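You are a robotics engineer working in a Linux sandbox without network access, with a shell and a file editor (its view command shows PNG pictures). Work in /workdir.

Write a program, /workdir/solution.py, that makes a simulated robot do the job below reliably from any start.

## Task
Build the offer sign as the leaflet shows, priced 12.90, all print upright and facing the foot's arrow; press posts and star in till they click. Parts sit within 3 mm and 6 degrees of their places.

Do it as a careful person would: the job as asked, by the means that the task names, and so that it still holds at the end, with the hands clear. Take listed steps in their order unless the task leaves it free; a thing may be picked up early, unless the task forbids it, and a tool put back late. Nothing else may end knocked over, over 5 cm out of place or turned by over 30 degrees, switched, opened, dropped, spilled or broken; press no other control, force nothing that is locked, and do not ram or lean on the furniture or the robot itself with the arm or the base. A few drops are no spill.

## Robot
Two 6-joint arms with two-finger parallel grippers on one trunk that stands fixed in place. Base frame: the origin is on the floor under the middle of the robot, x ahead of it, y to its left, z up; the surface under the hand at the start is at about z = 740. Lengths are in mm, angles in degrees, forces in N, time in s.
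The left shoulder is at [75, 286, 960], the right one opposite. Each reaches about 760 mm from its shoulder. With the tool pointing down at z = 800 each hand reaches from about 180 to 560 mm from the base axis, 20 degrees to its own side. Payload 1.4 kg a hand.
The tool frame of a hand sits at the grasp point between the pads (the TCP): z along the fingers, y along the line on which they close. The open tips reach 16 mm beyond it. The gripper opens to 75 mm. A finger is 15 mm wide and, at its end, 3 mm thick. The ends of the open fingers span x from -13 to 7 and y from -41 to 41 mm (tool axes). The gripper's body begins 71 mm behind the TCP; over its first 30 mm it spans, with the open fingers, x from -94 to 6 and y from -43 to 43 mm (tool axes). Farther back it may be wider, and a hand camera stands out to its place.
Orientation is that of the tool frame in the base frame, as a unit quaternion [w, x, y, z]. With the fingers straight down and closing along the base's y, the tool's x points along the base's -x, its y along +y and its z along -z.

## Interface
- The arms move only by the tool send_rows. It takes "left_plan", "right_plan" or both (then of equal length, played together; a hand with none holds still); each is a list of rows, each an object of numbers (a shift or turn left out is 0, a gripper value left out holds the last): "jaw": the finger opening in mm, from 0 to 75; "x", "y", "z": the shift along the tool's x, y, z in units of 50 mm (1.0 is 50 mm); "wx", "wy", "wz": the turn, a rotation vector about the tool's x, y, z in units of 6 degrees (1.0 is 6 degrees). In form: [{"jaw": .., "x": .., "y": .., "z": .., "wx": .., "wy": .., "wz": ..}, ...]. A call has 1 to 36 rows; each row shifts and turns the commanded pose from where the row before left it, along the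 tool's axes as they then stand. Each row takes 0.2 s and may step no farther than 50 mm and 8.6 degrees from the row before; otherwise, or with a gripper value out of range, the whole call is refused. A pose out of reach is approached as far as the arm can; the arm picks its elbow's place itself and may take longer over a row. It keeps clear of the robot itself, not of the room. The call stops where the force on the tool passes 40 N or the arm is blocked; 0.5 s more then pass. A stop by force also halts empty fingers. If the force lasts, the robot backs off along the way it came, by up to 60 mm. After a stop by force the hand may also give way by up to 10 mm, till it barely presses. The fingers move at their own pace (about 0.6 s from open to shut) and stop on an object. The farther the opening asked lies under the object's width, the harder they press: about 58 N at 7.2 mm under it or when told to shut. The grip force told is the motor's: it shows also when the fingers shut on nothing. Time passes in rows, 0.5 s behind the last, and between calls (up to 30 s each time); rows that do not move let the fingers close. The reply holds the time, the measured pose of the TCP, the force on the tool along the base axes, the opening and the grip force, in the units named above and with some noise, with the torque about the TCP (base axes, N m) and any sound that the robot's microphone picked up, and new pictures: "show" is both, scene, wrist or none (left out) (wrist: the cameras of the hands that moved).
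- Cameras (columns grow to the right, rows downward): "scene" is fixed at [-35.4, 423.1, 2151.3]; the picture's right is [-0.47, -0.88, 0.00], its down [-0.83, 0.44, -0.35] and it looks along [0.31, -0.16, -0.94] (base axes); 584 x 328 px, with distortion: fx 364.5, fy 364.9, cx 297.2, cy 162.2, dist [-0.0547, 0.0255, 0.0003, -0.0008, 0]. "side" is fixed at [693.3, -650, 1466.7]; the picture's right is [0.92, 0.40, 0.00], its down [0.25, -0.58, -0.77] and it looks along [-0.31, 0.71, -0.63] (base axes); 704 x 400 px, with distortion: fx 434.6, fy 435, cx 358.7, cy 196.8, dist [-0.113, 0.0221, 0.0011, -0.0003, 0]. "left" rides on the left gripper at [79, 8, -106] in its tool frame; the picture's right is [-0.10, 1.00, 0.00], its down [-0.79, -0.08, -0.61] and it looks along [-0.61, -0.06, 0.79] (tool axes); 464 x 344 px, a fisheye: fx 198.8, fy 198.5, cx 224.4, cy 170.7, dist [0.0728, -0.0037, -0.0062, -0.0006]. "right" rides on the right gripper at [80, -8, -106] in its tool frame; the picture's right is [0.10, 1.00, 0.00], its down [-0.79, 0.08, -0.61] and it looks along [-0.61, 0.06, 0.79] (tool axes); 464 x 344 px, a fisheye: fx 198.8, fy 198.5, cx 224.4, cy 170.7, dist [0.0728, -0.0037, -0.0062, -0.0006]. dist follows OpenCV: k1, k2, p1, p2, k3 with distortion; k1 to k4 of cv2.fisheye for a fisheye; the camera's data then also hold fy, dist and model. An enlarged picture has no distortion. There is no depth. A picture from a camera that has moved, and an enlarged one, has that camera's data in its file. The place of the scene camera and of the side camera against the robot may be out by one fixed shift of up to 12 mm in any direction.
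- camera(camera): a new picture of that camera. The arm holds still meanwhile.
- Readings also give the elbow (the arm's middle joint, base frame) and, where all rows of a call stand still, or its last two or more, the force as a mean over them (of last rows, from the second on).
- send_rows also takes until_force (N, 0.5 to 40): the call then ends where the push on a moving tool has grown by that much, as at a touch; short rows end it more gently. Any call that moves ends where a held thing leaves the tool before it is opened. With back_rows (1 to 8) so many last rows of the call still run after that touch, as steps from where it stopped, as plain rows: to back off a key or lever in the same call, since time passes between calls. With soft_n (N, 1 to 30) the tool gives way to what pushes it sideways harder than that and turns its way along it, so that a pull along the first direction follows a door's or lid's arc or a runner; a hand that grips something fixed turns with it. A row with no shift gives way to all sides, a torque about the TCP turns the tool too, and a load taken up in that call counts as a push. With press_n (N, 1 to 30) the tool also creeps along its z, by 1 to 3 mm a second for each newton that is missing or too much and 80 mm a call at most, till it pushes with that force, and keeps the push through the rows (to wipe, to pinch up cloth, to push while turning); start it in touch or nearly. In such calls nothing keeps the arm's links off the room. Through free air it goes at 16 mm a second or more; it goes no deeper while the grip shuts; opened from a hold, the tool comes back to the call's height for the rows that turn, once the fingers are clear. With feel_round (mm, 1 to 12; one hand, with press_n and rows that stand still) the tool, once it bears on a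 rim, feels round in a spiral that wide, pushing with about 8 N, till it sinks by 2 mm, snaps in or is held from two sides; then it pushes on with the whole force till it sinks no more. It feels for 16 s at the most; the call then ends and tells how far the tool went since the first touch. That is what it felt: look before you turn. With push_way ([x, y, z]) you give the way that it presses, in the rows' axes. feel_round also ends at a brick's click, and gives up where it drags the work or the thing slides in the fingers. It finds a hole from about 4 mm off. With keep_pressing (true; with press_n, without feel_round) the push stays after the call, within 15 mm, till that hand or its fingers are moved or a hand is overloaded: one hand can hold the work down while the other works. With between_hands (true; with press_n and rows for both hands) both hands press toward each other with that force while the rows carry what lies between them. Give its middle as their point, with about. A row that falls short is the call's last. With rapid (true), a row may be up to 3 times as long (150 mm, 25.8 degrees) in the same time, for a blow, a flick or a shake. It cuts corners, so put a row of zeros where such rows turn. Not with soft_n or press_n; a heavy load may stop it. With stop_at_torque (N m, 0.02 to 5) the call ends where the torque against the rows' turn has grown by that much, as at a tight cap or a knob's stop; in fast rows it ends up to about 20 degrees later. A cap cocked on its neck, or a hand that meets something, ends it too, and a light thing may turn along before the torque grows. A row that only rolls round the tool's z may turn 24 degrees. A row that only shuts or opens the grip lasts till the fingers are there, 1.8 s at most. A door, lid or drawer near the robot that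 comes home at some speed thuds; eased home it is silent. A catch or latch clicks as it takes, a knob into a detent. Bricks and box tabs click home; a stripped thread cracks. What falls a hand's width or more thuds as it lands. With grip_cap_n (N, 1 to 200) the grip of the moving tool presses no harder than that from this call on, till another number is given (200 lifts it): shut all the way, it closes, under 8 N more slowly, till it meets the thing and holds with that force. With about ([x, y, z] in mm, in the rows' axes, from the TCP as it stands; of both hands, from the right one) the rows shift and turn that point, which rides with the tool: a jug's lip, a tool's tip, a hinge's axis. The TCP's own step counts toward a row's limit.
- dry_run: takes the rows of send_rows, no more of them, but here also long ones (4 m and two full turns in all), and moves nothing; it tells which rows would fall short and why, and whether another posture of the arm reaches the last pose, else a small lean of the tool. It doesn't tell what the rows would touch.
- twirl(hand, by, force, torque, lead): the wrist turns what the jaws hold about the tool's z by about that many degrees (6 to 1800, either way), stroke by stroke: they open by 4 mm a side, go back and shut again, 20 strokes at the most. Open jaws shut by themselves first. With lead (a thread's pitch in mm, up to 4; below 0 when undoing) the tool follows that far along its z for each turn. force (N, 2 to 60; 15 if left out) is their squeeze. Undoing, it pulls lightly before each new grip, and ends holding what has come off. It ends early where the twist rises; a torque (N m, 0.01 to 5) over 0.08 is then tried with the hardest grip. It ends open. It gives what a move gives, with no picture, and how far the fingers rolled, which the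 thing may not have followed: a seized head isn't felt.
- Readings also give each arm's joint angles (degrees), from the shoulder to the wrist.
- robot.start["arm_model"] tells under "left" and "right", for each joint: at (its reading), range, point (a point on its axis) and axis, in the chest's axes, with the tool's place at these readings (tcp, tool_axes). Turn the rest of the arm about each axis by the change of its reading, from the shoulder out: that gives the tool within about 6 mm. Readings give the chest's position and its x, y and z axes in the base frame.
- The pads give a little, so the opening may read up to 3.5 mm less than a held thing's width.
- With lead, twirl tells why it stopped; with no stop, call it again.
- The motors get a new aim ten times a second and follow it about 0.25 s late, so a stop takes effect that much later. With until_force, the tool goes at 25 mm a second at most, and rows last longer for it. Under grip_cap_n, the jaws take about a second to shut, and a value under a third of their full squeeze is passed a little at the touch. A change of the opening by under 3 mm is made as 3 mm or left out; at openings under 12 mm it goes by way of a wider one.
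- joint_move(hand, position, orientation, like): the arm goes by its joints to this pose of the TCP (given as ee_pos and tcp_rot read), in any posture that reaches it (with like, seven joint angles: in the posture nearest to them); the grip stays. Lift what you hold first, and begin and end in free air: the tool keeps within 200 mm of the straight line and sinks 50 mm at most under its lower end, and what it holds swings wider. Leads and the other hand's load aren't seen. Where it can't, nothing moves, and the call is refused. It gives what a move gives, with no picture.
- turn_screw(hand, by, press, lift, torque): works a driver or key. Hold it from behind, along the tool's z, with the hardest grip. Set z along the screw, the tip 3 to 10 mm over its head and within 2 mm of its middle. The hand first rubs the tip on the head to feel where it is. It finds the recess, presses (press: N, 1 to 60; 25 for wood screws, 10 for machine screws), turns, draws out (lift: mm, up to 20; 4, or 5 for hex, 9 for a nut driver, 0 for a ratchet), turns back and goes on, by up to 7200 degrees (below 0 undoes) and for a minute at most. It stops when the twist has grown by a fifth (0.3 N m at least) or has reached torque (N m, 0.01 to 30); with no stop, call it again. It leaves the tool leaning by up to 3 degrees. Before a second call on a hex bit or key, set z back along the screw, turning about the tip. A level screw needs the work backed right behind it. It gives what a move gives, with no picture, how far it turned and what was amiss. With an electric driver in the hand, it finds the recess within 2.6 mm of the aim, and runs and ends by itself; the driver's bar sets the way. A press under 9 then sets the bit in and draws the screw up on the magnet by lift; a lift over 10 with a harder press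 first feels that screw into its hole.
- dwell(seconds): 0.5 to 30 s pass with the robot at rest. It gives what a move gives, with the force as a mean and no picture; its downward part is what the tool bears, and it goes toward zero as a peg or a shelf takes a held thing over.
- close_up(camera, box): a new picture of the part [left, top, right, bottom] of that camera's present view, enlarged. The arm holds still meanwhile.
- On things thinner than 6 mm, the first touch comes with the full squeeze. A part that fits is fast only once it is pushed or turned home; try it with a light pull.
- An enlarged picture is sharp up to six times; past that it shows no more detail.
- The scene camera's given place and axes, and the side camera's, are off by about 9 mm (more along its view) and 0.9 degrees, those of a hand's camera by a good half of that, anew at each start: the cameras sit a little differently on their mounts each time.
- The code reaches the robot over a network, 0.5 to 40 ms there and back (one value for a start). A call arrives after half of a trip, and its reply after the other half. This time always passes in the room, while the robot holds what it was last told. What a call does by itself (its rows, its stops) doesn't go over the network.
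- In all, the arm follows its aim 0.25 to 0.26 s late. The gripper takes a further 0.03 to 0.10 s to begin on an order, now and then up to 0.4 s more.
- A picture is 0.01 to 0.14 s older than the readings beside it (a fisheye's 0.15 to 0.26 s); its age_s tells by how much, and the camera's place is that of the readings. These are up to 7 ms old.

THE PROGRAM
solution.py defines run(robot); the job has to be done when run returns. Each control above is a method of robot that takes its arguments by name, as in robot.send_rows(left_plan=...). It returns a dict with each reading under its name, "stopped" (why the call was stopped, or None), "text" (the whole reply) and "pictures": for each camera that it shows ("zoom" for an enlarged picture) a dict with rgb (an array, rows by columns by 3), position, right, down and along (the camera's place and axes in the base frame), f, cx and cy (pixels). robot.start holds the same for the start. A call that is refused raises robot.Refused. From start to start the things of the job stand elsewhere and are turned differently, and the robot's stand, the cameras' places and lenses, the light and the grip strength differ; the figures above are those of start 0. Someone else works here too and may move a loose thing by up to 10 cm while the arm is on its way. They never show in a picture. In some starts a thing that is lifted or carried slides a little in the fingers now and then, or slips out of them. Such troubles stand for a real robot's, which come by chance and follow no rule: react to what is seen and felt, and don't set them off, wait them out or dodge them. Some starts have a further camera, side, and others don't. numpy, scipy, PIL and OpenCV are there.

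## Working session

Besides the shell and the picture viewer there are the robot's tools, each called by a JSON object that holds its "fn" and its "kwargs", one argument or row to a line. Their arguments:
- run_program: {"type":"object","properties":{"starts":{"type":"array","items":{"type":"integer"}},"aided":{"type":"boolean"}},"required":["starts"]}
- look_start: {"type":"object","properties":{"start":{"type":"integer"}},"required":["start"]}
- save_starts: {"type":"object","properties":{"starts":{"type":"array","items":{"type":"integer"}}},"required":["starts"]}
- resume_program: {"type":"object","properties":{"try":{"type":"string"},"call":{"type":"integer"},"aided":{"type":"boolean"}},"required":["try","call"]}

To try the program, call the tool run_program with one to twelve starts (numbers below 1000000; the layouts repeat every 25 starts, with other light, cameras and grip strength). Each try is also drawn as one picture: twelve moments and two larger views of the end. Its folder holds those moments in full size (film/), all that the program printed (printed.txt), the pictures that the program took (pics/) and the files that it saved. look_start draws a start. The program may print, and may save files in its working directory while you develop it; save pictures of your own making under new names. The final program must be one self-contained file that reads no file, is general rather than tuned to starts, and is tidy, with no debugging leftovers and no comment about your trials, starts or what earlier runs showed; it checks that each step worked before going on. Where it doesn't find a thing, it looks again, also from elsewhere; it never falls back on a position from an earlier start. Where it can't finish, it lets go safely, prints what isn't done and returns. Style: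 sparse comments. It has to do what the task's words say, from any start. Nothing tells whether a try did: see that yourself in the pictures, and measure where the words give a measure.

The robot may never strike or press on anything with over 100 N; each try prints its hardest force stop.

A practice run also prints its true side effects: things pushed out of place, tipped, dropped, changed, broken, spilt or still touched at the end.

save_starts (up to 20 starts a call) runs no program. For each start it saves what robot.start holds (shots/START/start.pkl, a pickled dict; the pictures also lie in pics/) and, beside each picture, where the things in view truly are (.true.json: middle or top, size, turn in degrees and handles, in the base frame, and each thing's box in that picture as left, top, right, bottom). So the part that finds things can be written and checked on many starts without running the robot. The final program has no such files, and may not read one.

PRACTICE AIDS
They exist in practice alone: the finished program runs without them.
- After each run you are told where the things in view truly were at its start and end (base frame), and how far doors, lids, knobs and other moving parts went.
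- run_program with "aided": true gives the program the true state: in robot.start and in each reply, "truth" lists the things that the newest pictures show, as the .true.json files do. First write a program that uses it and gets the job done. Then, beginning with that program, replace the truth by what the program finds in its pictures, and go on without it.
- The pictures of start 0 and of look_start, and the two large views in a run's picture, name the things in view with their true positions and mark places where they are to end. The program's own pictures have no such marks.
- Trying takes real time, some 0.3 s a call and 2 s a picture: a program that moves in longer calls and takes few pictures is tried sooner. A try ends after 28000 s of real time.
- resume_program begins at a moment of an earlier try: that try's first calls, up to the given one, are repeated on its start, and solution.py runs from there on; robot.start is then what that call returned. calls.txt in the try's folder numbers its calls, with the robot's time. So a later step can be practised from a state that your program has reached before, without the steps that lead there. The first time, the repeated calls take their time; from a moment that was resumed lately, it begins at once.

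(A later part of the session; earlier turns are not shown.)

```bash
cd /workdir; cat src/i_build.py
```

```text
# ---------------------------------------------------------------- the job

IN_HAND, SLIP = np.array([1.5, 0.25, 1.5, 0.3, 1.0, 0.3]), np.array([2.5, 0.1, 2.5, 0.1, 2, 0.1])


class Job(Stock):
    def look(self, eyes, points, *subjects, guesses=(), doubt=None, tag=''):
        """Fits what these cameras see round the points, provided that each group of subjects is there.

        guesses: other places to try for the first subject; doubt: makes it less sure if it is not found at once."""
        jobs, thing = [(self.picture(eye, points), self.things) for eye in eyes], subjects[0][0]
        before = thing.local
        for tries in (500, 2500):
            trials = []
            for thing.local in (before, *guesses):
                fit = self.fit(jobs, tries)
                lost = [group[0] for group in subjects if fit.support(*group) < 0.25 or fit.weakest(*group) < 0.12]
                if not lost:
                    trials.append((fit.evidence(thing) - 0.3 * fit.state @ fit.state - 3 * (len(trials) > 0), fit, fit.state))
                if not guesses: trace(fit, tag)
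                fit.undo()
            if trials:
                _, fit, state = max(trials, key=lambda trial: trial[0])
                fit.move(state)
                if guesses: trace(fit, tag); log('    guesses', np.array([t[0] for t in trials]))
                return fit.accept()
            thing.local = before
            if guesses: trace(fit, tag + '_lost')
            for arm in eyes:
                self.belief.loosen(arm.hand, 2 * PLAY)
            if doubt:
                doubt()
        raise Trouble(f'the {lost[0].name} is not where it was')

    def shake(self, step, sigmas, keep=1.0):
        """Allows for a part's play between the pads."""
        grip = step.way.grip
        self.belief.loosen(step.part, np.abs(np.kron(np.eye(2), grip[:3, :3])) @ sigmas, keep, apply(grip, PAD))

    def check_grip(self, step, eyes, points, *subjects, tag=''):
        """Looks how a part sits in the hand, as it may have slid."""
        part, arm = step.part, step.way.arm
        if arm.opening < 2:
            raise Trouble(f'the {part.name} has slipped out')
        over = np.concatenate(part.shape.corners)[:, 2].max() - apply(inv(part.local), (0, 0, 16))[2]
        guesses = [part.local @ shift(z=-slid) for slid in np.arange(8, min(over, 45), 8)]
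        self.shake(step, SLIP)
        self.look(eyes, np.r_[points, outline(part), outline(part) - 20 * EZ], [part], *subjects, guesses=guesses,
                  doubt=lambda: self.shake(step, 3 * SLIP), tag=tag)
        log('in hand', delta(inv(step.way.grip), part.local))

    def grasp(self, arm, thing, grip, width, sideways=False):
        """Shuts the hand on a thing, at a pose given in the thing's axes."""
        def goal(back=0):
            return backed(thing.pose @ grip, back, sideways)

        self.park(self.other(arm))
        self.travel(arm, np.clip(arm.posture(goal(40)), LOW, HIGH), jaw=width + SPARE)
        self.look([arm], around(apply(goal(), PAD), 110), self.family(thing.chain()[-1]), tag='near')
        self.glide(arm, goal(24), rest=3)
        self.look([arm], around(apply(goal(), PAD), 50), [thing], tag='close')
        self.settle(arm, goal(24), 2.5, PAD, 3)
        self.glide(arm, goal(), 6, free=False)
        self.settle(arm, goal(), 1.2, PAD, 3)
        log('grasp miss', delta(goal(), arm.hand.pose))
        arm.hold(3, jaw=0)
        log('shut', arm.opening, delta(goal(), arm.hand.pose))
        if abs(arm.opening - width + 0.7) > 2:
            raise Trouble(f'the {thing.name} is not between the fingers')

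    def release(self, arm, extra=12, sideways=False, back=40):
        arm.weight = 0.0
        arm.relax()
        G = arm.hand.pose
        if arm.held:
            arm.held.attach(None)
            arm.held = None
        arm.hold(3, jaw=min(arm.opening + extra, 75))
        self.settle(arm, G, 3, PAD, 2)
        self.glide(arm, backed(G, back, sideways), 8, free=False, rest=2)

    def leave(self, arm, sideways=False):
        """Lets go of a thing that lies on the table."""
        thing, pivot = arm.held, apply(inv(arm.held.local), PAD)
        try:
            self.release(arm, SPARE, sideways)
        finally:
            if thing.parent is None:
                thing.local = flat(*planar(thing.pose))
                self.belief.loosen(thing, (5, 5, 0, 0, 0, 3), 0, pivot)
        self.glide(arm, shift(z=40) @ arm.hand.pose, rest=3)
        self.look([arm], outline(*self.family(thing)), self.family(thing), tag='left')
        log(thing.name, 'at', planar(thing.pose), truths().get('sign foot', [{}])[0].get('centre'))

    def drag(self, arm, handle, path):
        """Slides the foot along a path."""
        foot = self.foot
        self.grasp(arm, handle.thing, handle.grip, handle.width, handle.sideways)
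        foot.attach(arm.hand)
        arm.held = foot
        for attempt in range(3):
            path = path if attempt == 0 else slide(planar(foot.pose), planar(path[-1]))
            q = arm.posture(path @ inv(foot.local))
            strains = np.array([sliding_strain(arm, *a) for a in zip(q, path, path[1:])])
            arm.bear(0.7 * strains[0], 4, 0)
            arm.play(q[1:], (1 + GIVE) * strains, 2)
            arm.relax()
            log('drag', planar(foot.pose), planar(path[-1]), 'tilt %.1f z %.1f' % (tilt_of(foot.pose), foot.pose[2, 3]), arm.force)
            if effort(planar(foot.pose), planar(path[-1])) < 8:
                break
        self.leave(arm, handle.sideways)

    def place_foot(self):
        """Slides the foot to where the steps that are left can be done."""
        foot = self.foot
        loose = [self.rail] * (self.rail.parent is None)
        things = self.without(*self.family(foot), *loose)
        for _ in range(7):
            holds = handles(self, foot, [step.part for step in self.steps[:2] if step.clicked])
            outlook = Outlook(self, loose)
            path = outlook.better_path(holds, things)
            log('foot goal', None if path is None else planar(path[-1]))
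            if loose:
                self.clear_way(foot.pose[None] if path is None else path)
            if path is None:
                break
            arm, handle, count = best_stroke(self, path, holds, things + loose)
            if arm is None:
                raise Trouble('the foot is out of reach')
            log('stroke', arm.side, count, len(path), handle.thing.name, 'w%.2f' % handle.worth)
            self.drag(arm, handle, path[:count])
        outlook = Outlook(self, [])
        outlook.total(outlook.exact, foot.pose[None], np.zeros(1))

    def clear_way(self, path):
        """Lays the rail aside if it is in the way of the foot or of the work round it."""
        rail, step = self.rail, self.steps[-2]
        swept, last = ([Frame('foot', M, FOOT) for M in poses] for poses in (path[::-2], path[-1:]))
        distances = np.minimum(ground(swept, self.table, 99), ground(last, self.table, 99) - 20)
        if ground_gaps(rail.pose, RAIL, distances) > 12:
            return
        places = flats(np.array(list(itertools.product(range(220, 700, 20), range(-500, 560, 20), range(0, 360, 20)))))
        gap = ground_gaps(places, RAIL, np.minimum(distances - 5, ground(self.without(rail), self.table, 0)))
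        places, gap = places[gap > 15], gap[gap > 15]
        options = []
        for arm in [arm for arm in self.arms if not arm.held]:
            taking, takes = step.takes(self, arm)
            for k in np.argsort(-taking)[:3]:
                q = arm.posture(np.stack([places @ takes[k], shift(z=40) @ places @ takes[k]], axis=1))
                merit = taking[k] + ease(room(q).min(1)) + np.minimum(gap, 60) / 8 - 0.2 * np.arccos(-takes[k][2, 2]) / DEG
                merit -= np.abs(q[:, 0] - arm.posture(rail.pose @ takes[k])).sum(1) / 100
                for i in np.argsort(-merit)[:20]:
                    space = self.clearance(arm, q[i], 40, things=self.without(rail), alone=True).min()
                    options.append(Way(merit[i] + leeway(space / 2), arm, k, takes[k], takes[k], places[i], None, 0))
        step.way = way = max(options, key=lambda way: way.merit, default=None)
        if way is None or not np.isfinite(way.merit):
            raise Trouble('there is no room to lay the rail aside')
        log('rail to', planar(way.seat), way.arm.side, way.merit)
        self.pick(step)
        self.travel(way.arm, way.arm.posture(shift(z=25) @ way.seat @ inv(rail.local)))
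        self.check_grip(step, [way.arm], outline(rail), tag='aside')
        self.glide(way.arm, shift(z=-3) @ way.seat @ inv(rail.local), 6, free=False)
        self.leave(way.arm)

    def pick(self, step):
        part, (_, arm, _, take, grip, *_) = step.part, step.way
        self.grasp(arm, part, take, width_in(grip, step.kind.size), step.sideways)
        top, off = part.pose[2, 3] + 45, delta(take, inv(part.pose) @ arm.hand.pose) * [1, 0, 1, 0, 1, 0]
        part.parent, part.local, arm.held = arm.hand, inv(grip @ nudge(off)), part
        self.shake(step, IN_HAND, keep=0)
        if step.entered:
            return
        arm.weight, upright = step.kind.weight, arm.hand.pose
        arm.bear(0, 2, 0)
        rise = 45
        for _ in range(3):
            self.glide(arm, shift(z=rise) @ upright, 6, free=False, rest=3)
            log('lifted', arm.opening)
            self.check_grip(step, [arm], outline(part), tag='held')
            if part.pose[2, 3] > top - 9:
                return
            rise += top - part.pose[2, 3]
        raise Trouble(f'the {part.name} does not come up')

    def choose(self, step):
        offers = {arm: step.takes(self, arm) for arm in self.arms}
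        way = step.best(self, self.foot.pose, offers, self.without(step.part, *self.family(self.foot)))
        if way:
            p = apply(way.grip, PAD)
            log("==", step.part.name, way.arm.side, 'm%.0f x%.0f z%.0f yaw%.0f p%.0f r%.0f s%.0f' % (way.merit, p[0], p[2], np.degrees(np.arctan2(-way.grip[0, 1], way.grip[1, 1])), np.degrees(np.arccos(-way.grip[2, 2])), norm(delta(way.take, way.grip)[3:]), way.short), way.corner)
        return way

    def host(self, step):
        """What a part goes into, and its seat in that thing's axes."""
        host = self.cassette if step.kind is TILE_KIND else self.rail if step.kind is STAR_KIND else self.foot
        return host, inv(self.seats.get(host, np.eye(4))) @ step.way.seat

    def mouth(self, step):
        """The part's pose as its end is level with the mouth that it enters."""
        host, seat = self.host(step)
        return host.pose @ seat @ shift(z=step.depth)

    def over(self, step, height, aside=1.0, lean=1.0, twist=0.0, x=0.0):
        """The hand's pose that holds the part over its mouth."""
        swing = shift(x) @ turn(z=twist, about=step.corner())
        return self.mouth(step) @ swing @ leaned(step.kind, step.way.corner, height, aside, lean) @ inv(step.part.local)

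    def tip(self, step):
        """How far the leading corner is beyond the two walls that it is to meet, and how deep in the mouth."""
        signs = step.way.corner
        return (apply(inv(self.mouth(step)) @ step.part.pose, step.corner()) - step.corner()) * np.r_[signs + (signs == 0), -1]

    def depth(self, step):
        return -delta(self.mouth(step), step.part.pose)[2]

    def watch(self, step):
        """Brings the other hand's camera to bear on the mouth; tells the cameras that see it and the points to look at."""
        arm, watcher = step.way.arm, self.other(step.way.arm)
        half = np.maximum(step.part.shape.boxes[0][1] * [1, 1, 0], 18) + 12
        points = apply(self.mouth(step), half * np.array(list(itertools.product((-1, 1), repeat=3))))
        busy = arm.posture(np.array([self.over(step, step.way.short - step.depth, 0, 0), self.over(step, 0)]))
        side = arm.hand.pose[:3, 1] * [1, 1, 0]
        return [arm] + [watcher] * self.face(watcher, points, [side + 0.55 * EZ, -side + 0.55 * EZ], busy), points

    def hover(self, step, eyes, points, height, tolerance):
        """Brings the part's leading corner to a place over the mouth, by sight."""
        arm, part = step.way.arm, step.part
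        for _ in range(3):
            tip = apply(part.local, step.corner())
            self.glide(arm, self.over(step, height), 5, free=False)
            miss = self.settle(arm, self.over(step, height), tolerance / 2, tip, 5)
            arm.hold(2)
            before = self.tip(step)
            self.look(eyes, np.r_[points, around(apply(arm.hand.pose, tip), 10)], [part], doubt=lambda: self.shake(step, 2 * SLIP), tag='mouth')
            off = apply(arm.hand.pose, tip) - apply(self.over(step, height), tip)
            log('hover', height, 'miss %.1f' % miss, 'seen', self.tip(step) - before, 'at', self.tip(step), 'hand', delta(inv(step.way.grip), part.local))
            if norm(off[:2]) < tolerance:
                break

    def guide(self, step, *stages):
        """Leads the part through stages: rows, height, share of the way aside and of the lean, twist, pull to each wall, push down."""
        arm, M = step.way.arm, self.mouth(step)
        rows = np.concatenate([np.linspace(a[1:], b[1:], b[0] + 1)[1:] for a, b in zip(stages, stages[1:])])
        G = np.array([self.over(step, *row[:4]) for row in rows])
        q, tip = arm.posture(G), spread(G @ step.part.local, step.corner()[None] * rows[-1, 2])[:, 0]
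        forces = np.c_[rows[:, 4:6] * step.way.corner, -rows[:, 6]] @ M[:3, :3].T
        arm.play(q, arm.strain(forces, tip, q=q))
        log('  guide', *['%g' % v for v in stages[-1][1:]], self.tip(step), delta(M, step.part.pose)[3:])
        return self.tip(step)

    def enter(self, step):
        """Sets the leading corner into the mouth, draws it to the walls and stands the part up; tells if it went in."""
        above = (0, 6, 1, 1, 0, 0, 0, 0)
        if not step.kind.lean[1]:
            tip = self.guide(step, above, (6, -5, 1, 1, 0, 0, 0, 0), (5, -5, 0, 1, 0, 0.8, 0, 0), (8, -8, 0, 0, 0, 0.8, 0, 1))
            return self.depth(step) > 4.5 and np.abs(tip[:2]).max() < 5
        stage, pull = (2, -3, 1, 1, 0, 0, 0, 1.5), np.array([1.0, 1.0])
        tip = self.guide(step, above, (6, -3, 1, 1, 0, 0, 0, 0), stage)
        for _ in range(3):
            if tip[2] < -3 or tip[:2].max() > 4 or np.any(tip[:2] < -4 - np.array(step.kind.aside)):
                return False
            lightly, firmly = (5, -2, 0, 1, 0, *pull, 0.3), (3, -6, 0, 1, 0, *pull, 2)
            tip, stage = self.guide(step, stage, lightly, firmly), firmly
            if tip[2] > 3:
                break
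            pull += 0.8 * (tip[:2] < 0)
        if np.abs(tip[:2]).max() > 4.5:
            return False
        tip = self.guide(step, stage, (8, -7, 0, 0, 0, 0.8, 0.8, 2.5))
        for twist in (2, -2):
            if tip[2] < 5:
                tip = self.guide(step, *[(4, -8, 0, 0, t, 0.6, 0.6, 2) for t in (0, twist, 0)])
        return tip[2] > 5 and np.abs(tip[:2]).max() < 5

    def insert(self, step):
        """Carries the part to its mouth and starts it in; tells the cameras that watch."""
        arm, (x, height) = step.way.arm, step.lane[0]
        self.travel(arm, np.clip(arm.posture(self.over(step, height, x=x)), LOW - 2, HIGH + 2))
        eyes, points = self.watch(step)
        for attempt in range(4):
            self.check_grip(step, eyes, points, self.family(self.foot), tag='hover')
            if len(step.lane) > 1:
                for x, height in step.lane[attempt > 0:]:
                    self.glide(arm, self.over(step, height, x=x), 5, free=False)
                    self.settle(arm, self.over(step, height, x=x), 2, tries=3)
                self.hover(step, eyes, points, height - 4, 2)
            self.hover(step, eyes, points, 6, 1.5)
            if self.enter(step):
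                return eyes
            arm.relax()
            self.glide(arm, shift(z=20) @ arm.hand.pose, 5, free=False, rest=3)
        raise Trouble(f'the {step.part.name} does not go in')

    def lower(self, step):
        """Takes the part down as far as the hand can, and presses it till it clicks if it is to."""
        arm, short = step.way.arm, step.way.short
        start, end, clicks = -self.depth(step), short - step.depth, self.clicks
        try:
            self.guide(step, (0, start, 0, 0, 0, 0, 0, 1), (3 + int(abs(end - start) / 6), end, 0, 0, 0, 0, 0, 0.5),
                       (3, end, 0, 0, 0, 0, 0, 0 if short else 3))
            for force in (8, 13, 17, 20, 23, 26) if step.kind.clicks else ():
                strain = arm.strain(-force * EZ, step.part.pose[:3, 3])
                if self.clicks > clicks or np.abs(strain).max() > 14:
                    break
                arm.bear(strain, 3)
                log('press', force, strain, self.clicks)
        finally:
            step.clicked |= step.kind.clicks and self.clicks > clicks

    def let_go(self, step):
        part, (host, _) = step.part, self.host(step)
        step.entered, step.allowed = True, np.all(step.seats == step.way.seat, axis=(1, 2))
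        self.seats[part] = step.way.seat
        try:
            self.release(step.way.arm, 12, step.sideways, 40 if step.sideways else 25)
        finally:
            if part.parent is None:
                part.attach(host)
                self.belief.loosen(part, SEATED, keep=0)

    def seated(self, step, eyes):
        """Looks whether a part that was let go has come down on its seat."""
        part, (_, seat) = step.part, self.host(step)
        guesses = [seat @ shift(z=z) for z in np.arange(delta(seat, part.local)[2], 2, -5)] * (not step.clicked)
        part.local = seat
        self.belief.loosen(part, SEATED / 8 if step.clicked else SEATED + [0, 0, 0.7, 0, 0, 0], keep=0)
        self.look(eyes, outline(part), [part], guesses=guesses, doubt=lambda: self.belief.loosen(part, 4 * SEATED), tag='seated')
        off = delta(seat, part.local)
        log('seated', off)
        return step.clicked if step.kind.clicks else abs(off[2]) < 2 and norm(off[3:]) < 4.5

    def do(self, step):
        for _ in range(3):
            way = self.choose(step)
            if way is None or way.merit < 0:
                self.place_foot()
                way = self.choose(step)
            if way is None:
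                raise Trouble(f'no hand can bring the {step.part.name} to its seat')
            step.way = way
            if way.arm.held is not step.part:
                self.pick(step)
            eyes = self.watch(step)[0] if step.entered else self.insert(step)
            self.lower(step)
            self.let_go(step)
            step.done = self.seated(step, eyes)
            if step.done:
                return
        raise Trouble(f'the {step.part.name} does not go home')

    def retreat(self, arm):
        """Takes a hand, with the part that it may hold, out of whatever it is at."""
        arm.relax()
        step = next((step for step in self.steps if step.part is arm.held), None)
        if arm.held is self.foot:
            self.leave(arm)
        elif step and arm.opening < 2:
            raise Dropped(f'the {arm.held.name} was dropped')
        elif step and step.way.corner is not None and self.depth(step) > min(0.6 * step.depth, 30) and norm(self.tip(step)[:2]) < 6:
            self.let_go(step)
        elif not arm.held and self.clearance(arm, arm.q)[0] < 10:
            arm.hold(3, jaw=min(arm.opening + 12, 75))
        for _ in range(8):
            if self.clearance(arm, arm.q, load=arm.load(), alone=True)[0] < 15:
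                self.glide(arm, shift(z=25) @ arm.hand.pose, 8, free=False)

    def persist(self, action, *arguments):
        for attempt in range(6):
            try:
                if attempt:
                    for arm in self.arms:
                        self.retreat(arm)
                    self.take_stock()
                return action(*arguments)
            except (Trouble, self.robot.Refused) as trouble:
                say('TROUBLE', trouble)
                if attempt == 5:
                    raise


class Dropped(Exception):
    pass
```

```bash
cd /workdir; cat src/g_plan.py
```

```text
# ---------------------------------------------------------------- how to take each part and bring it to its seat

PAD = np.array([-1.0, 0, 8])
SPARE = 18


def grips(xs, zs, pitches, yaws=(0, 180)):
    """Hand poses, in a part's axes, that bring the middle of the pads to these places."""
    return many(lambda x, z, pitch, yaw: tool((x, 0, z), yaw, pitch) @ shift(*-PAD), xs, zs, pitches, yaws)


def width_in(grip, size):
    return float(np.round(np.abs(grip[:2, 1]) @ size))


class Kind(NamedTuple):
    grips: np.ndarray
    size: tuple  # between the pads, along x and y
    end: tuple  # half sizes of the end that enters
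    lean: tuple  # how far one corner of that end is dipped to lead the way, along x and y
    aside: tuple  # how far from the walls that corner is set down
    rolls: tuple  # how far askew the fingers may take it, if it stands out of reach otherwise
    weight: float
    clicks: bool = False


ROLLS = (0, -3, 3, -6, 6, -9, 9, -13, 13)
POST_GRIPS = grips([0], (70, 95, 120, 145, 172), (0, 15, 30, 45, 58, 70, 82), (0, 90, 180, 270))
POST_KIND = Kind(POST_GRIPS, (24, 18), (12, 9), (6, 8), (4, 4), (0,), 1.6, True)
SLAT_KIND = Kind(grips((-40, -20, 0, 20, 40), [32], range(-40, 41, 10)), (0, 5), (99.5, 0), (2.5, 0), (2.5, 0), ROLLS, 0.5)
CASSETTE_KIND = SLAT_KIND._replace(grips=grips(range(-10, 31, 5), [14], range(-15, 16, 5), [180]), size=(0, 18), weight=0.9)
CASSETTE_KIND = CASSETTE_KIND._replace(grips=np.r_[CASSETTE_KIND.grips, turn(z=180) @ CASSETTE_KIND.grips])
TILE_KIND = Kind(grips((-7, 0, 7), [58.5], (-35, -25, -12, 0, 12, 20, 25, 32)), (0, 5), (19, 2.5), (3, 12), (2.6, 2.6), ROLLS, 0.1)
RAIL_KIND = Kind(grips((-30, 0, 30), [12.5], range(-30, 31, 10)), (0, 22), (0, 0), (0, 0), (0, 0), range(-28, 29, 4), 1.0)
STAR_KIND = Kind(grips([0], (52, 64), range(-60, 61, 10)), (0, 5), (15, 2.5), (5, 12), (4, 2.6), ROLLS, 0.2, True)


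def leaned(kind, corner, height, aside=1.0, lean=1.0):
    """A part's pose over the mouth that it enters, with the leading corner at this height."""
    (x, y), (along, across) = corner * kind.aside * aside, corner * kind.lean * lean
    return shift(-x, -y, height) @ turn(-across, along, about=np.r_[corner * kind.end, 0])


def ease(degrees):
    """The worth of being this far from the joints' limits."""
    return np.where(degrees < -1, -np.inf, np.minimum(degrees, 14) / 2 - 1.5 * np.maximum(4 - degrees, 0))


def leeway(gap):
    """The worth of a gap round the hand."""
    return np.where(gap < 1, -np.inf, np.minimum(gap, 10) / 2 - np.maximum(4 - gap, 0))


def backed(G, distance, along_fingers):
    return G @ shift(z=-distance) if along_fingers else shift(z=distance) @ G


def hidden(M, kind, G, things):
    """The share of a part's end that these things hide from the camera of the hand at G."""
    eye = apply(G, (80, 0, -106))
    d = apply(M, [(x * kind.end[0], y, z) for x in (-0.8, 0, 0.8) for y in (-4, 4) for z in (8, 20)]) - eye
    length = np.linalg.norm(d, axis=1)
    return np.mean(cast(eye, d / length[:, None], things)[0] < length - 12)


class Way(NamedTuple):
    merit: float
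    arm: Arm
    index: int  # of the grip
    take: np.ndarray  # the hand in the part's axes as it takes it
    grip: np.ndarray  # and as it holds it
    seat: np.ndarray  # the part in the foot's axes
    corner: np.ndarray
    short: float  # how far over the seat the hand has to stop


class Step:
    """One part's place in the sign, and every way in which a hand can put it there."""

    def __init__(self, part, kind, seats, mouth, built):
        self.part, self.kind, self.depth, self.built = part, kind, mouth - seats[0][2, 3], built
        self.sideways, self.way, self.entered, self.clicked, self.done = kind is POST_KIND, None, False, False, False
        corners = np.array(list(itertools.product(*[(-1.0, 1.0) if lean else (0.0,) for lean in kind.lean])))
        self.lane = [(0, 40 if kind.clicks else 25)]
        if kind is TILE_KIND:  # it comes down clear of its neighbour, and leads with the corner by the ear or the decimal point
            x = seats[0][0, 3]
            corners = corners[corners[:, 0] == np.sign(x) * np.sign(abs(x) - 45)]
            self.lane = [(-np.sign(x) * 6, height) for height in (62, 24)]
        alone = [Frame('part', flat(0, 0, 0, TABLE + 300), part.shape)]
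        heights = np.r_[0:48:3, 48:self.depth:10]
        self.rows, self.keys, self.values = [], [], []
        for index, grip in enumerate(kind.grips):
            width = width_in(grip, kind.size)
            own = hand_gaps(alone[0].pose @ grip, width + 12, alone, 12.5)
            for seat in seats if own >= 2 else ():
                S = flat(0, 0, 0) @ seat
                others = [f for f in built if f.shape is not part.shape or norm((f.pose - S)[:3, 3]) > 1]
                lowered = many(lambda z: S @ shift(z=z) @ grip, heights[heights <= self.depth])
                down = np.minimum(hand_gaps(lowered, width + 12, others), hand_gaps(lowered, width, others))
                first = np.flatnonzero(np.r_[True, down < min(down[-1], 4)])[-1]
                if down[-1] < 1 or heights[first] > (40 if self.depth > 100 else 0):
                    continue
                for corner in corners:
                    keys = np.array([S @ shift(x, 0, self.depth) @ leaned(kind, corner, z) @ grip for x, z in (self.lane[0], (0, -3))]
                                    + [S @ shift(z=heights[first]) @ grip])
                    gap = min(hand_gaps(keys, width, others).min(), down[first:].min(), own + 2)
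                    self.rows.append((index, seat, corner, heights[first]))
                    self.keys.append(shift(z=-TABLE) @ keys)
                    self.values.append(leeway(gap) - 0.1 * heights[first] - 8 * hidden(keys[1] @ inv(grip), kind, keys[1], others))
        self.keys, self.allowed = np.array(self.keys), np.ones(len(self.rows), bool)
        self.indices, self.seats = (np.array([row[k] for row in self.rows]) for k in (0, 1))
        pads, pitches = spread(kind.grips, PAD[None])[:, 0], np.arccos(-kind.grips[:, 2, 2]) / DEG
        self.values = self.values - (0.03 * pitches + 0.03 * np.abs(pads[:, 0]) + 0.03 * pads[:, 2])[self.indices]
        wrists = spread(kind.grips, np.array([(-44.0, 0, -240)]))[:, 0]
        self.feeble = kind.clicks & (np.linalg.norm((wrists - pads)[:, :2], axis=1) > 100)  # the wrist gives before it clicks

    def corner(self):
        """The part's corner that leads the way."""
        return np.r_[self.way.corner * self.kind.end, 0]

    def takes(self, cell, arm, ignore=()):
        """For each grip, how well this arm can take the part where it stands, and the hand's pose for it."""
        kind, here, worth = self.kind, self.part.pose, np.full(len(self.kind.grips), -np.inf)
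        if self.part.parent in cell.hands():
            worth[self.way.index] = 12 if arm.held is self.part else -np.inf
            return worth, kind.grips
        rolls = np.array([0] if self.entered else kind.rolls)
        takes = np.array([[turn(x=roll, about=apply(grip, PAD)) @ grip for roll in rolls] for grip in kind.grips])
        G = here @ takes
        q = arm.posture(np.stack([G, backed(G, 40, self.sideways), shift(z=25) @ G], axis=2))
        merit = ease(room(q).min(-1) + 3) - (0.15 * abs(rolls) if kind is RAIL_KIND else 0.5 * abs(rolls) + 0.05 * rolls ** 2)
        things, best = cell.without(self.part, *ignore), merit.argmax(1)
        for k in np.unique(self.indices):
            for r in np.argsort(-merit[k])[:5]:
                if merit[k, r] + 5 > worth[k]:
                    gap = cell.clearance(arm, q[k, r], width_in(kind.grips[k], kind.size) + SPARE, things=things, alone=True).min()
                    if merit[k, r] + leeway(gap) > worth[k]:
                        worth[k], best[k] = merit[k, r] + leeway(gap), r
        return worth - self.feeble * (15 if self.entered else 2), takes[np.arange(len(best)), best]

    def merits(self, arm, taking, feet):
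        """For each pose of the foot, the merit of each row."""
        static = self.values + taking[self.indices]
        merits, rows = np.full((len(feet), len(static)), -np.inf), np.flatnonzero(np.isfinite(static) & self.allowed)
        for k in range(0, len(feet) if len(rows) else 0, 100):
            q = arm.posture(feet[k:k + 100, None, None] @ self.keys[rows][:, 2 * self.entered::2])
            merits[k:k + 100, rows] = static[rows] + ease(room(q).min(-1))
        return merits

    def best(self, cell, foot, offers, things):
        """The best way that is also clear of these things, given each arm's takes; or None."""
        best = None
        for arm, (taking, takes) in offers.items():
            merits = self.merits(arm, taking, foot[None])[0]
            for k in np.argsort(-merits)[:40]:
                if merits[k] + 5 > (best.merit if best else -np.inf):
                    index, seat, corner, short = self.rows[k]
                    q = arm.posture(foot @ self.keys[k][2 * self.entered:])
                    P, r = arm.balls(q)
                    links = gaps(apply(flat(0, 0, 0) @ inv(foot), P[:, r > 35]), r[r > 35], self.built)
                    merit = merits[k] + leeway(min(cell.clearance(arm, q, 30, things=things, alone=True).min() / 2.5, links.min()))
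                    if merit > (best.merit if best else -np.inf):
                        best = Way(merit, arm, index, takes[index], self.kind.grips[index], seat, corner, short)
        return best


# ---------------------------------------------------------------- sliding the foot to where both arms can work on it

SLIDING_FORCE = 11.5
SOLE = np.array(list(itertools.product(span(105, 5), span(30, 3), [0])))


class Handle(NamedTuple):
    thing: Frame
    grip: np.ndarray  # in that thing's axes
    on_foot: np.ndarray
    width: float
    sideways: bool
    worth: float


def handles(cell, foot, posts):
    """The grips by which the foot can be slid: on an empty socket, or low on one of these fast posts."""
    found, sign = [], cell.family(foot)[1:]
    for grip, roll in itertools.product(grips((-SOCKET_X, SOCKET_X), [22.5], (-12, 0, 12, 24, 35, 45, 53), (0, 90, 180, 270)), (0, -9, 9)):
        rolled = turn(*roll * cross(grip[:3, 1], EZ), about=apply(grip, PAD)) @ grip
        found.append(Handle(foot, rolled, rolled, width_in(grip, (36, 30)), False, 0.2 if roll else 1 + 0.1 * min(0.95, -grip[2, 2])))
    for post, grip in itertools.product(posts, grips([0], (55, 75), (45, 58, 70), (0, 90, 180, 270))):
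        found.append(Handle(post, grip, inv(foot.pose) @ post.pose @ grip, width_in(grip, POST_KIND.size), True, 0.6))
    return [h for h in found if hand_gaps(np.array([backed(foot.pose @ h.on_foot, back, h.sideways) for back in (0, 20, 40)]),
                                          h.width + SPARE, sign).min() > 2]


def footprint(shape):
    middle, half = shape.boxes[0]
    x, y = np.meshgrid(span(half[0], 2 + int(half[0] / 8)), span(half[1], 2 + int(half[1] / 8)))
    edge = (np.abs(x) == half[0]) | (np.abs(y) == half[1]) | (half[1] > 20) & (np.abs(x) % 40 < 8)
    return np.c_[x[edge], y[edge], np.zeros(edge.sum())]


def ground(things, table, overhang):
    """A map of the table that tells how far off the nearest of these things is, or the edge and an overhang."""
    P = np.c_[GRID.reshape(-1, 2), np.full(GRID[..., 0].size, TABLE + 9)]
    distances = [box_gap(P, t.pose, t.shape.boxes[:1]) for t in things if t.parent is None]
    return np.min(distances + [inset(table, P) + overhang], axis=0).reshape(GRID.shape[:2])


def ground_gaps(poses, shape, distances):
    """The room round a thing that lies in each of these poses."""
    cells = np.rint((spread(poses, footprint(shape))[..., :2] - GRID[0, 0]) / CELL).astype(int)
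    cells = np.clip(cells, 0, np.array(distances.shape) - 1)
    return distances[cells[..., 0], cells[..., 1]].min(-1)


def flats(places):
    poses = spin(2, places[:, 2])
    poses[:, :2, 3], poses[:, 2, 3] = places[:, :2], TABLE
    return poses


def planar(M):
    return np.r_[M[:2, 3], yaw_of(M)]


def effort(a, b):
    return np.hypot(np.linalg.norm((a - b)[..., :2], axis=-1), 2.0 * wrap(a - b)[..., 2])


def slide(*places):
    """Poses along straight stretches between places on the table."""
    path = [places[0]]
    for goal in places[1:]:
        d = np.r_[(goal - path[-1])[:2], wrap(goal[2] - path[-1][2])]
        path += list(path[-1] + d * np.linspace(0, 1, int(effort(goal, path[-1]) / 8) + 2)[1:, None])
    return flats(np.array(path))


def sliding_strain(arm, q, F, onward):
    """The joints' lead that overcomes the foot's friction on its way from one pose to the next."""
    P = apply(F, SOLE)
    v = apply(onward, SOLE) - P
    forces = SLIDING_FORCE * v / (np.linalg.norm(v, axis=1)[:, None] + 1e-6) / len(P)
    return arm.strain(forces.sum(0), F[:3, 3], cross(P - F[:3, 3], forces).sum(0) / 1000, q)


def best_stroke(cell, path, handles, things):
    """The arm and handle that take the foot farthest along a path, and how far."""
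    best = (0, None, None, 0)
    for arm, handle in itertools.product([arm for arm in cell.arms if not arm.held], handles):
        q = arm.posture(np.r_[[backed(path[0] @ handle.on_foot, 40, handle.sideways)], path @ handle.on_foot])
        count, q = np.argmin(np.r_[room(q[1:]) > np.minimum(np.arange(len(path)), 3), False]) * (room(q[0]) > -4), q[1:]
        if count > 1 and count * handle.worth > best[0]:
            aims = q[:count - 1] + [sliding_strain(arm, *a) for a in zip(q[:count - 1], path, path[1:])]
            gap = cell.clearance(arm, q[:count], handle.width + 20, things=things, alone=True)
            free = (room(aims) > -5) & (gaps(*arm.balls(aims), [STAND], floor=0) > 0)
            count = np.argmin(np.r_[np.r_[True, free] & (gap > 6), False])
            if count > 1 and count * handle.worth > best[0]:
                best = (count * handle.worth, arm, handle, count)
    return best[1:]


def can_slide(cell, path, handles, things):
    for _ in range(5):
        count = best_stroke(cell, path, handles, things)[2]
        if count == len(path) or count < 4:
            return count == len(path)
        path = path[count - 2:]
    return False


class Floor:
    """The places that the foot can be slid to, the first being where it is, and the way to each."""

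    def __init__(self, cell, handles, things):
        start = planar(cell.foot.pose)
        self.distances = ground(things + [STAND], cell.table, 50)
        places = np.r_[[start], list(itertools.product(np.arange(260, 790, 17.5), np.arange(-300, 320, 17.5), range(0, 360, 10)))]
        gap = ground_gaps(flats(places), FOOT, self.distances)
        clear = gap > np.minimum(gap[0] - 4 + effort(places, start) / 16, 15)
        places, gap = places[clear], gap[clear]
        feet = flats(places)
        holds = sum(room(arm.posture(feet @ h.on_foot)) > 6 for arm in cell.arms if not arm.held for h in handles if h.worth > 0.5)
        toll = 1 + np.maximum(40 - gap, 0) / 20 + 3 / (holds + 0.1)
        tree = KDTree(np.c_[places[:, :2], feet[:, :2, 0] * 2 / DEG])
        graph = tree.sparse_distance_matrix(tree, 33, output_type='coo_matrix')
        graph.data *= toll[graph.col]
        self.places, self.gap = places, gap
        self.length, self.previous = dijkstra(graph.tocsr(), indices=0, return_predecessors=True)

    def path(self, goal):
        nodes, corners = [goal], [0]
        while nodes[0]:
            nodes.insert(0, self.previous[nodes[0]])
        while len(nodes) > 1:
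            for k in range(len(nodes) - 1, 0, -1):
                gap = ground_gaps(slide(*self.places[[nodes[0], nodes[k]]]), FOOT, self.distances)
                if gap.min() > min(self.gap[nodes[:k + 1]].min() - 3, 25):
                    break
            nodes = nodes[k:]
            corners.append(nodes[0])
        return slide(*self.places[corners])


def want(merit, enough):
    return np.clip(enough - merit, 0, 60) ** 2 / 6


class Outlook:
    """How hard the steps that are left would be with the foot at one place or another."""

    def __init__(self, cell, loose):
        self.cell, self.steps, self.known = cell, [step for step in cell.steps if not step.done], {}
        self.gone = cell.family(cell.foot) + loose
        self.posts, self.options = [step for step in self.steps if step.kind is POST_KIND], [None]
        if len(self.posts) == 2 and not self.posts[0].entered:
            parts = [step.part for step in self.posts]
            self.options = list(itertools.product([parts] if any(arm.held for arm in cell.arms) else [parts, parts[::-1]], (1, -1)))

    def share_out(self, option):
        """Settles which post comes first, and on which side."""
        for step, part, sign in zip(self.posts, option[0], (1, -1)) if option else ():
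            step.part, step.allowed = part, step.seats[:, 0, 3] * sign * option[1] > 0

    def offers(self, step):
        """Each arm's takes for a step, and the things that are still in the way by then."""
        if (step, step.part) not in self.known:
            gone = self.gone + [s.part for s in self.steps[:self.steps.index(step) + 1]]
            self.known[step, step.part] = {arm: step.takes(self.cell, arm, gone) for arm in self.cell.arms}, self.cell.without(*gone)
        return self.known[step, step.part]

    def rough(self, step, feet):
        return want(np.max([step.merits(arm, taking, feet).max(1) for arm, (taking, _) in self.offers(step)[0].items()], axis=0), 18)

    def exact(self, step, feet):
        ways = [step.best(self.cell, F, *self.offers(step)) for F in feet]
        return want(np.array([way.merit if way else -np.inf for way in ways]), 23)

    def total(self, rate, feet, loss):
        """Adds the steps' losses to those given, the next step's counting most; shares out the posts to suit the first place."""
        def add(loss, step):
            alive = np.argsort(loss)[:min(np.sum(loss < loss.min() + 700), 600 if step.kind is POST_KIND else len(loss))]
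            more = np.full(len(feet), np.inf)
            more[alive] = rate(step, feet[alive])
            return loss + (np.maximum(more, 4 * more - 300) if step is self.steps[0] else more)

        loss = functools.reduce(add, self.steps[len(self.posts):], loss)
        either = []
        for option in self.options:
            self.share_out(option)
            either.append(functools.reduce(add, self.posts, loss))
        self.share_out(self.options[np.argmin(either, axis=0)[0]])
        return np.min(either, axis=0)

    def better_path(self, handles, things):
        """The way to a place that is better for the foot by more than the trouble of getting there, or None."""
        floor = Floor(self.cell, handles, things)
        feet = flats(floor.places)
        gap = ground_gaps(feet, FOOT, ground(things, self.cell.table, 20))
        cost = 6 + 0.025 * floor.length + 0.05 * np.maximum(60 - gap, 0) + np.where((gap < 15) | (feet[:, 0, 3] > 560), np.inf, 0)
        loss, order = self.total(self.rough, feet, cost), []
        for k in np.argsort(loss)[:min(np.isfinite(loss).sum(), 2000)]:
            if len(order) < 30 and np.all(effort(floor.places[order], floor.places[k]) > 24):
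                order.append(k)
        order, cost[0] = [0] + order, 0
        for k in np.argsort(self.total(self.exact, feet[order], cost[order])):
            if order[k] == 0:
                return None
            path = floor.path(order[k])
            if can_slide(self.cell, path, handles, things):
                return path
```

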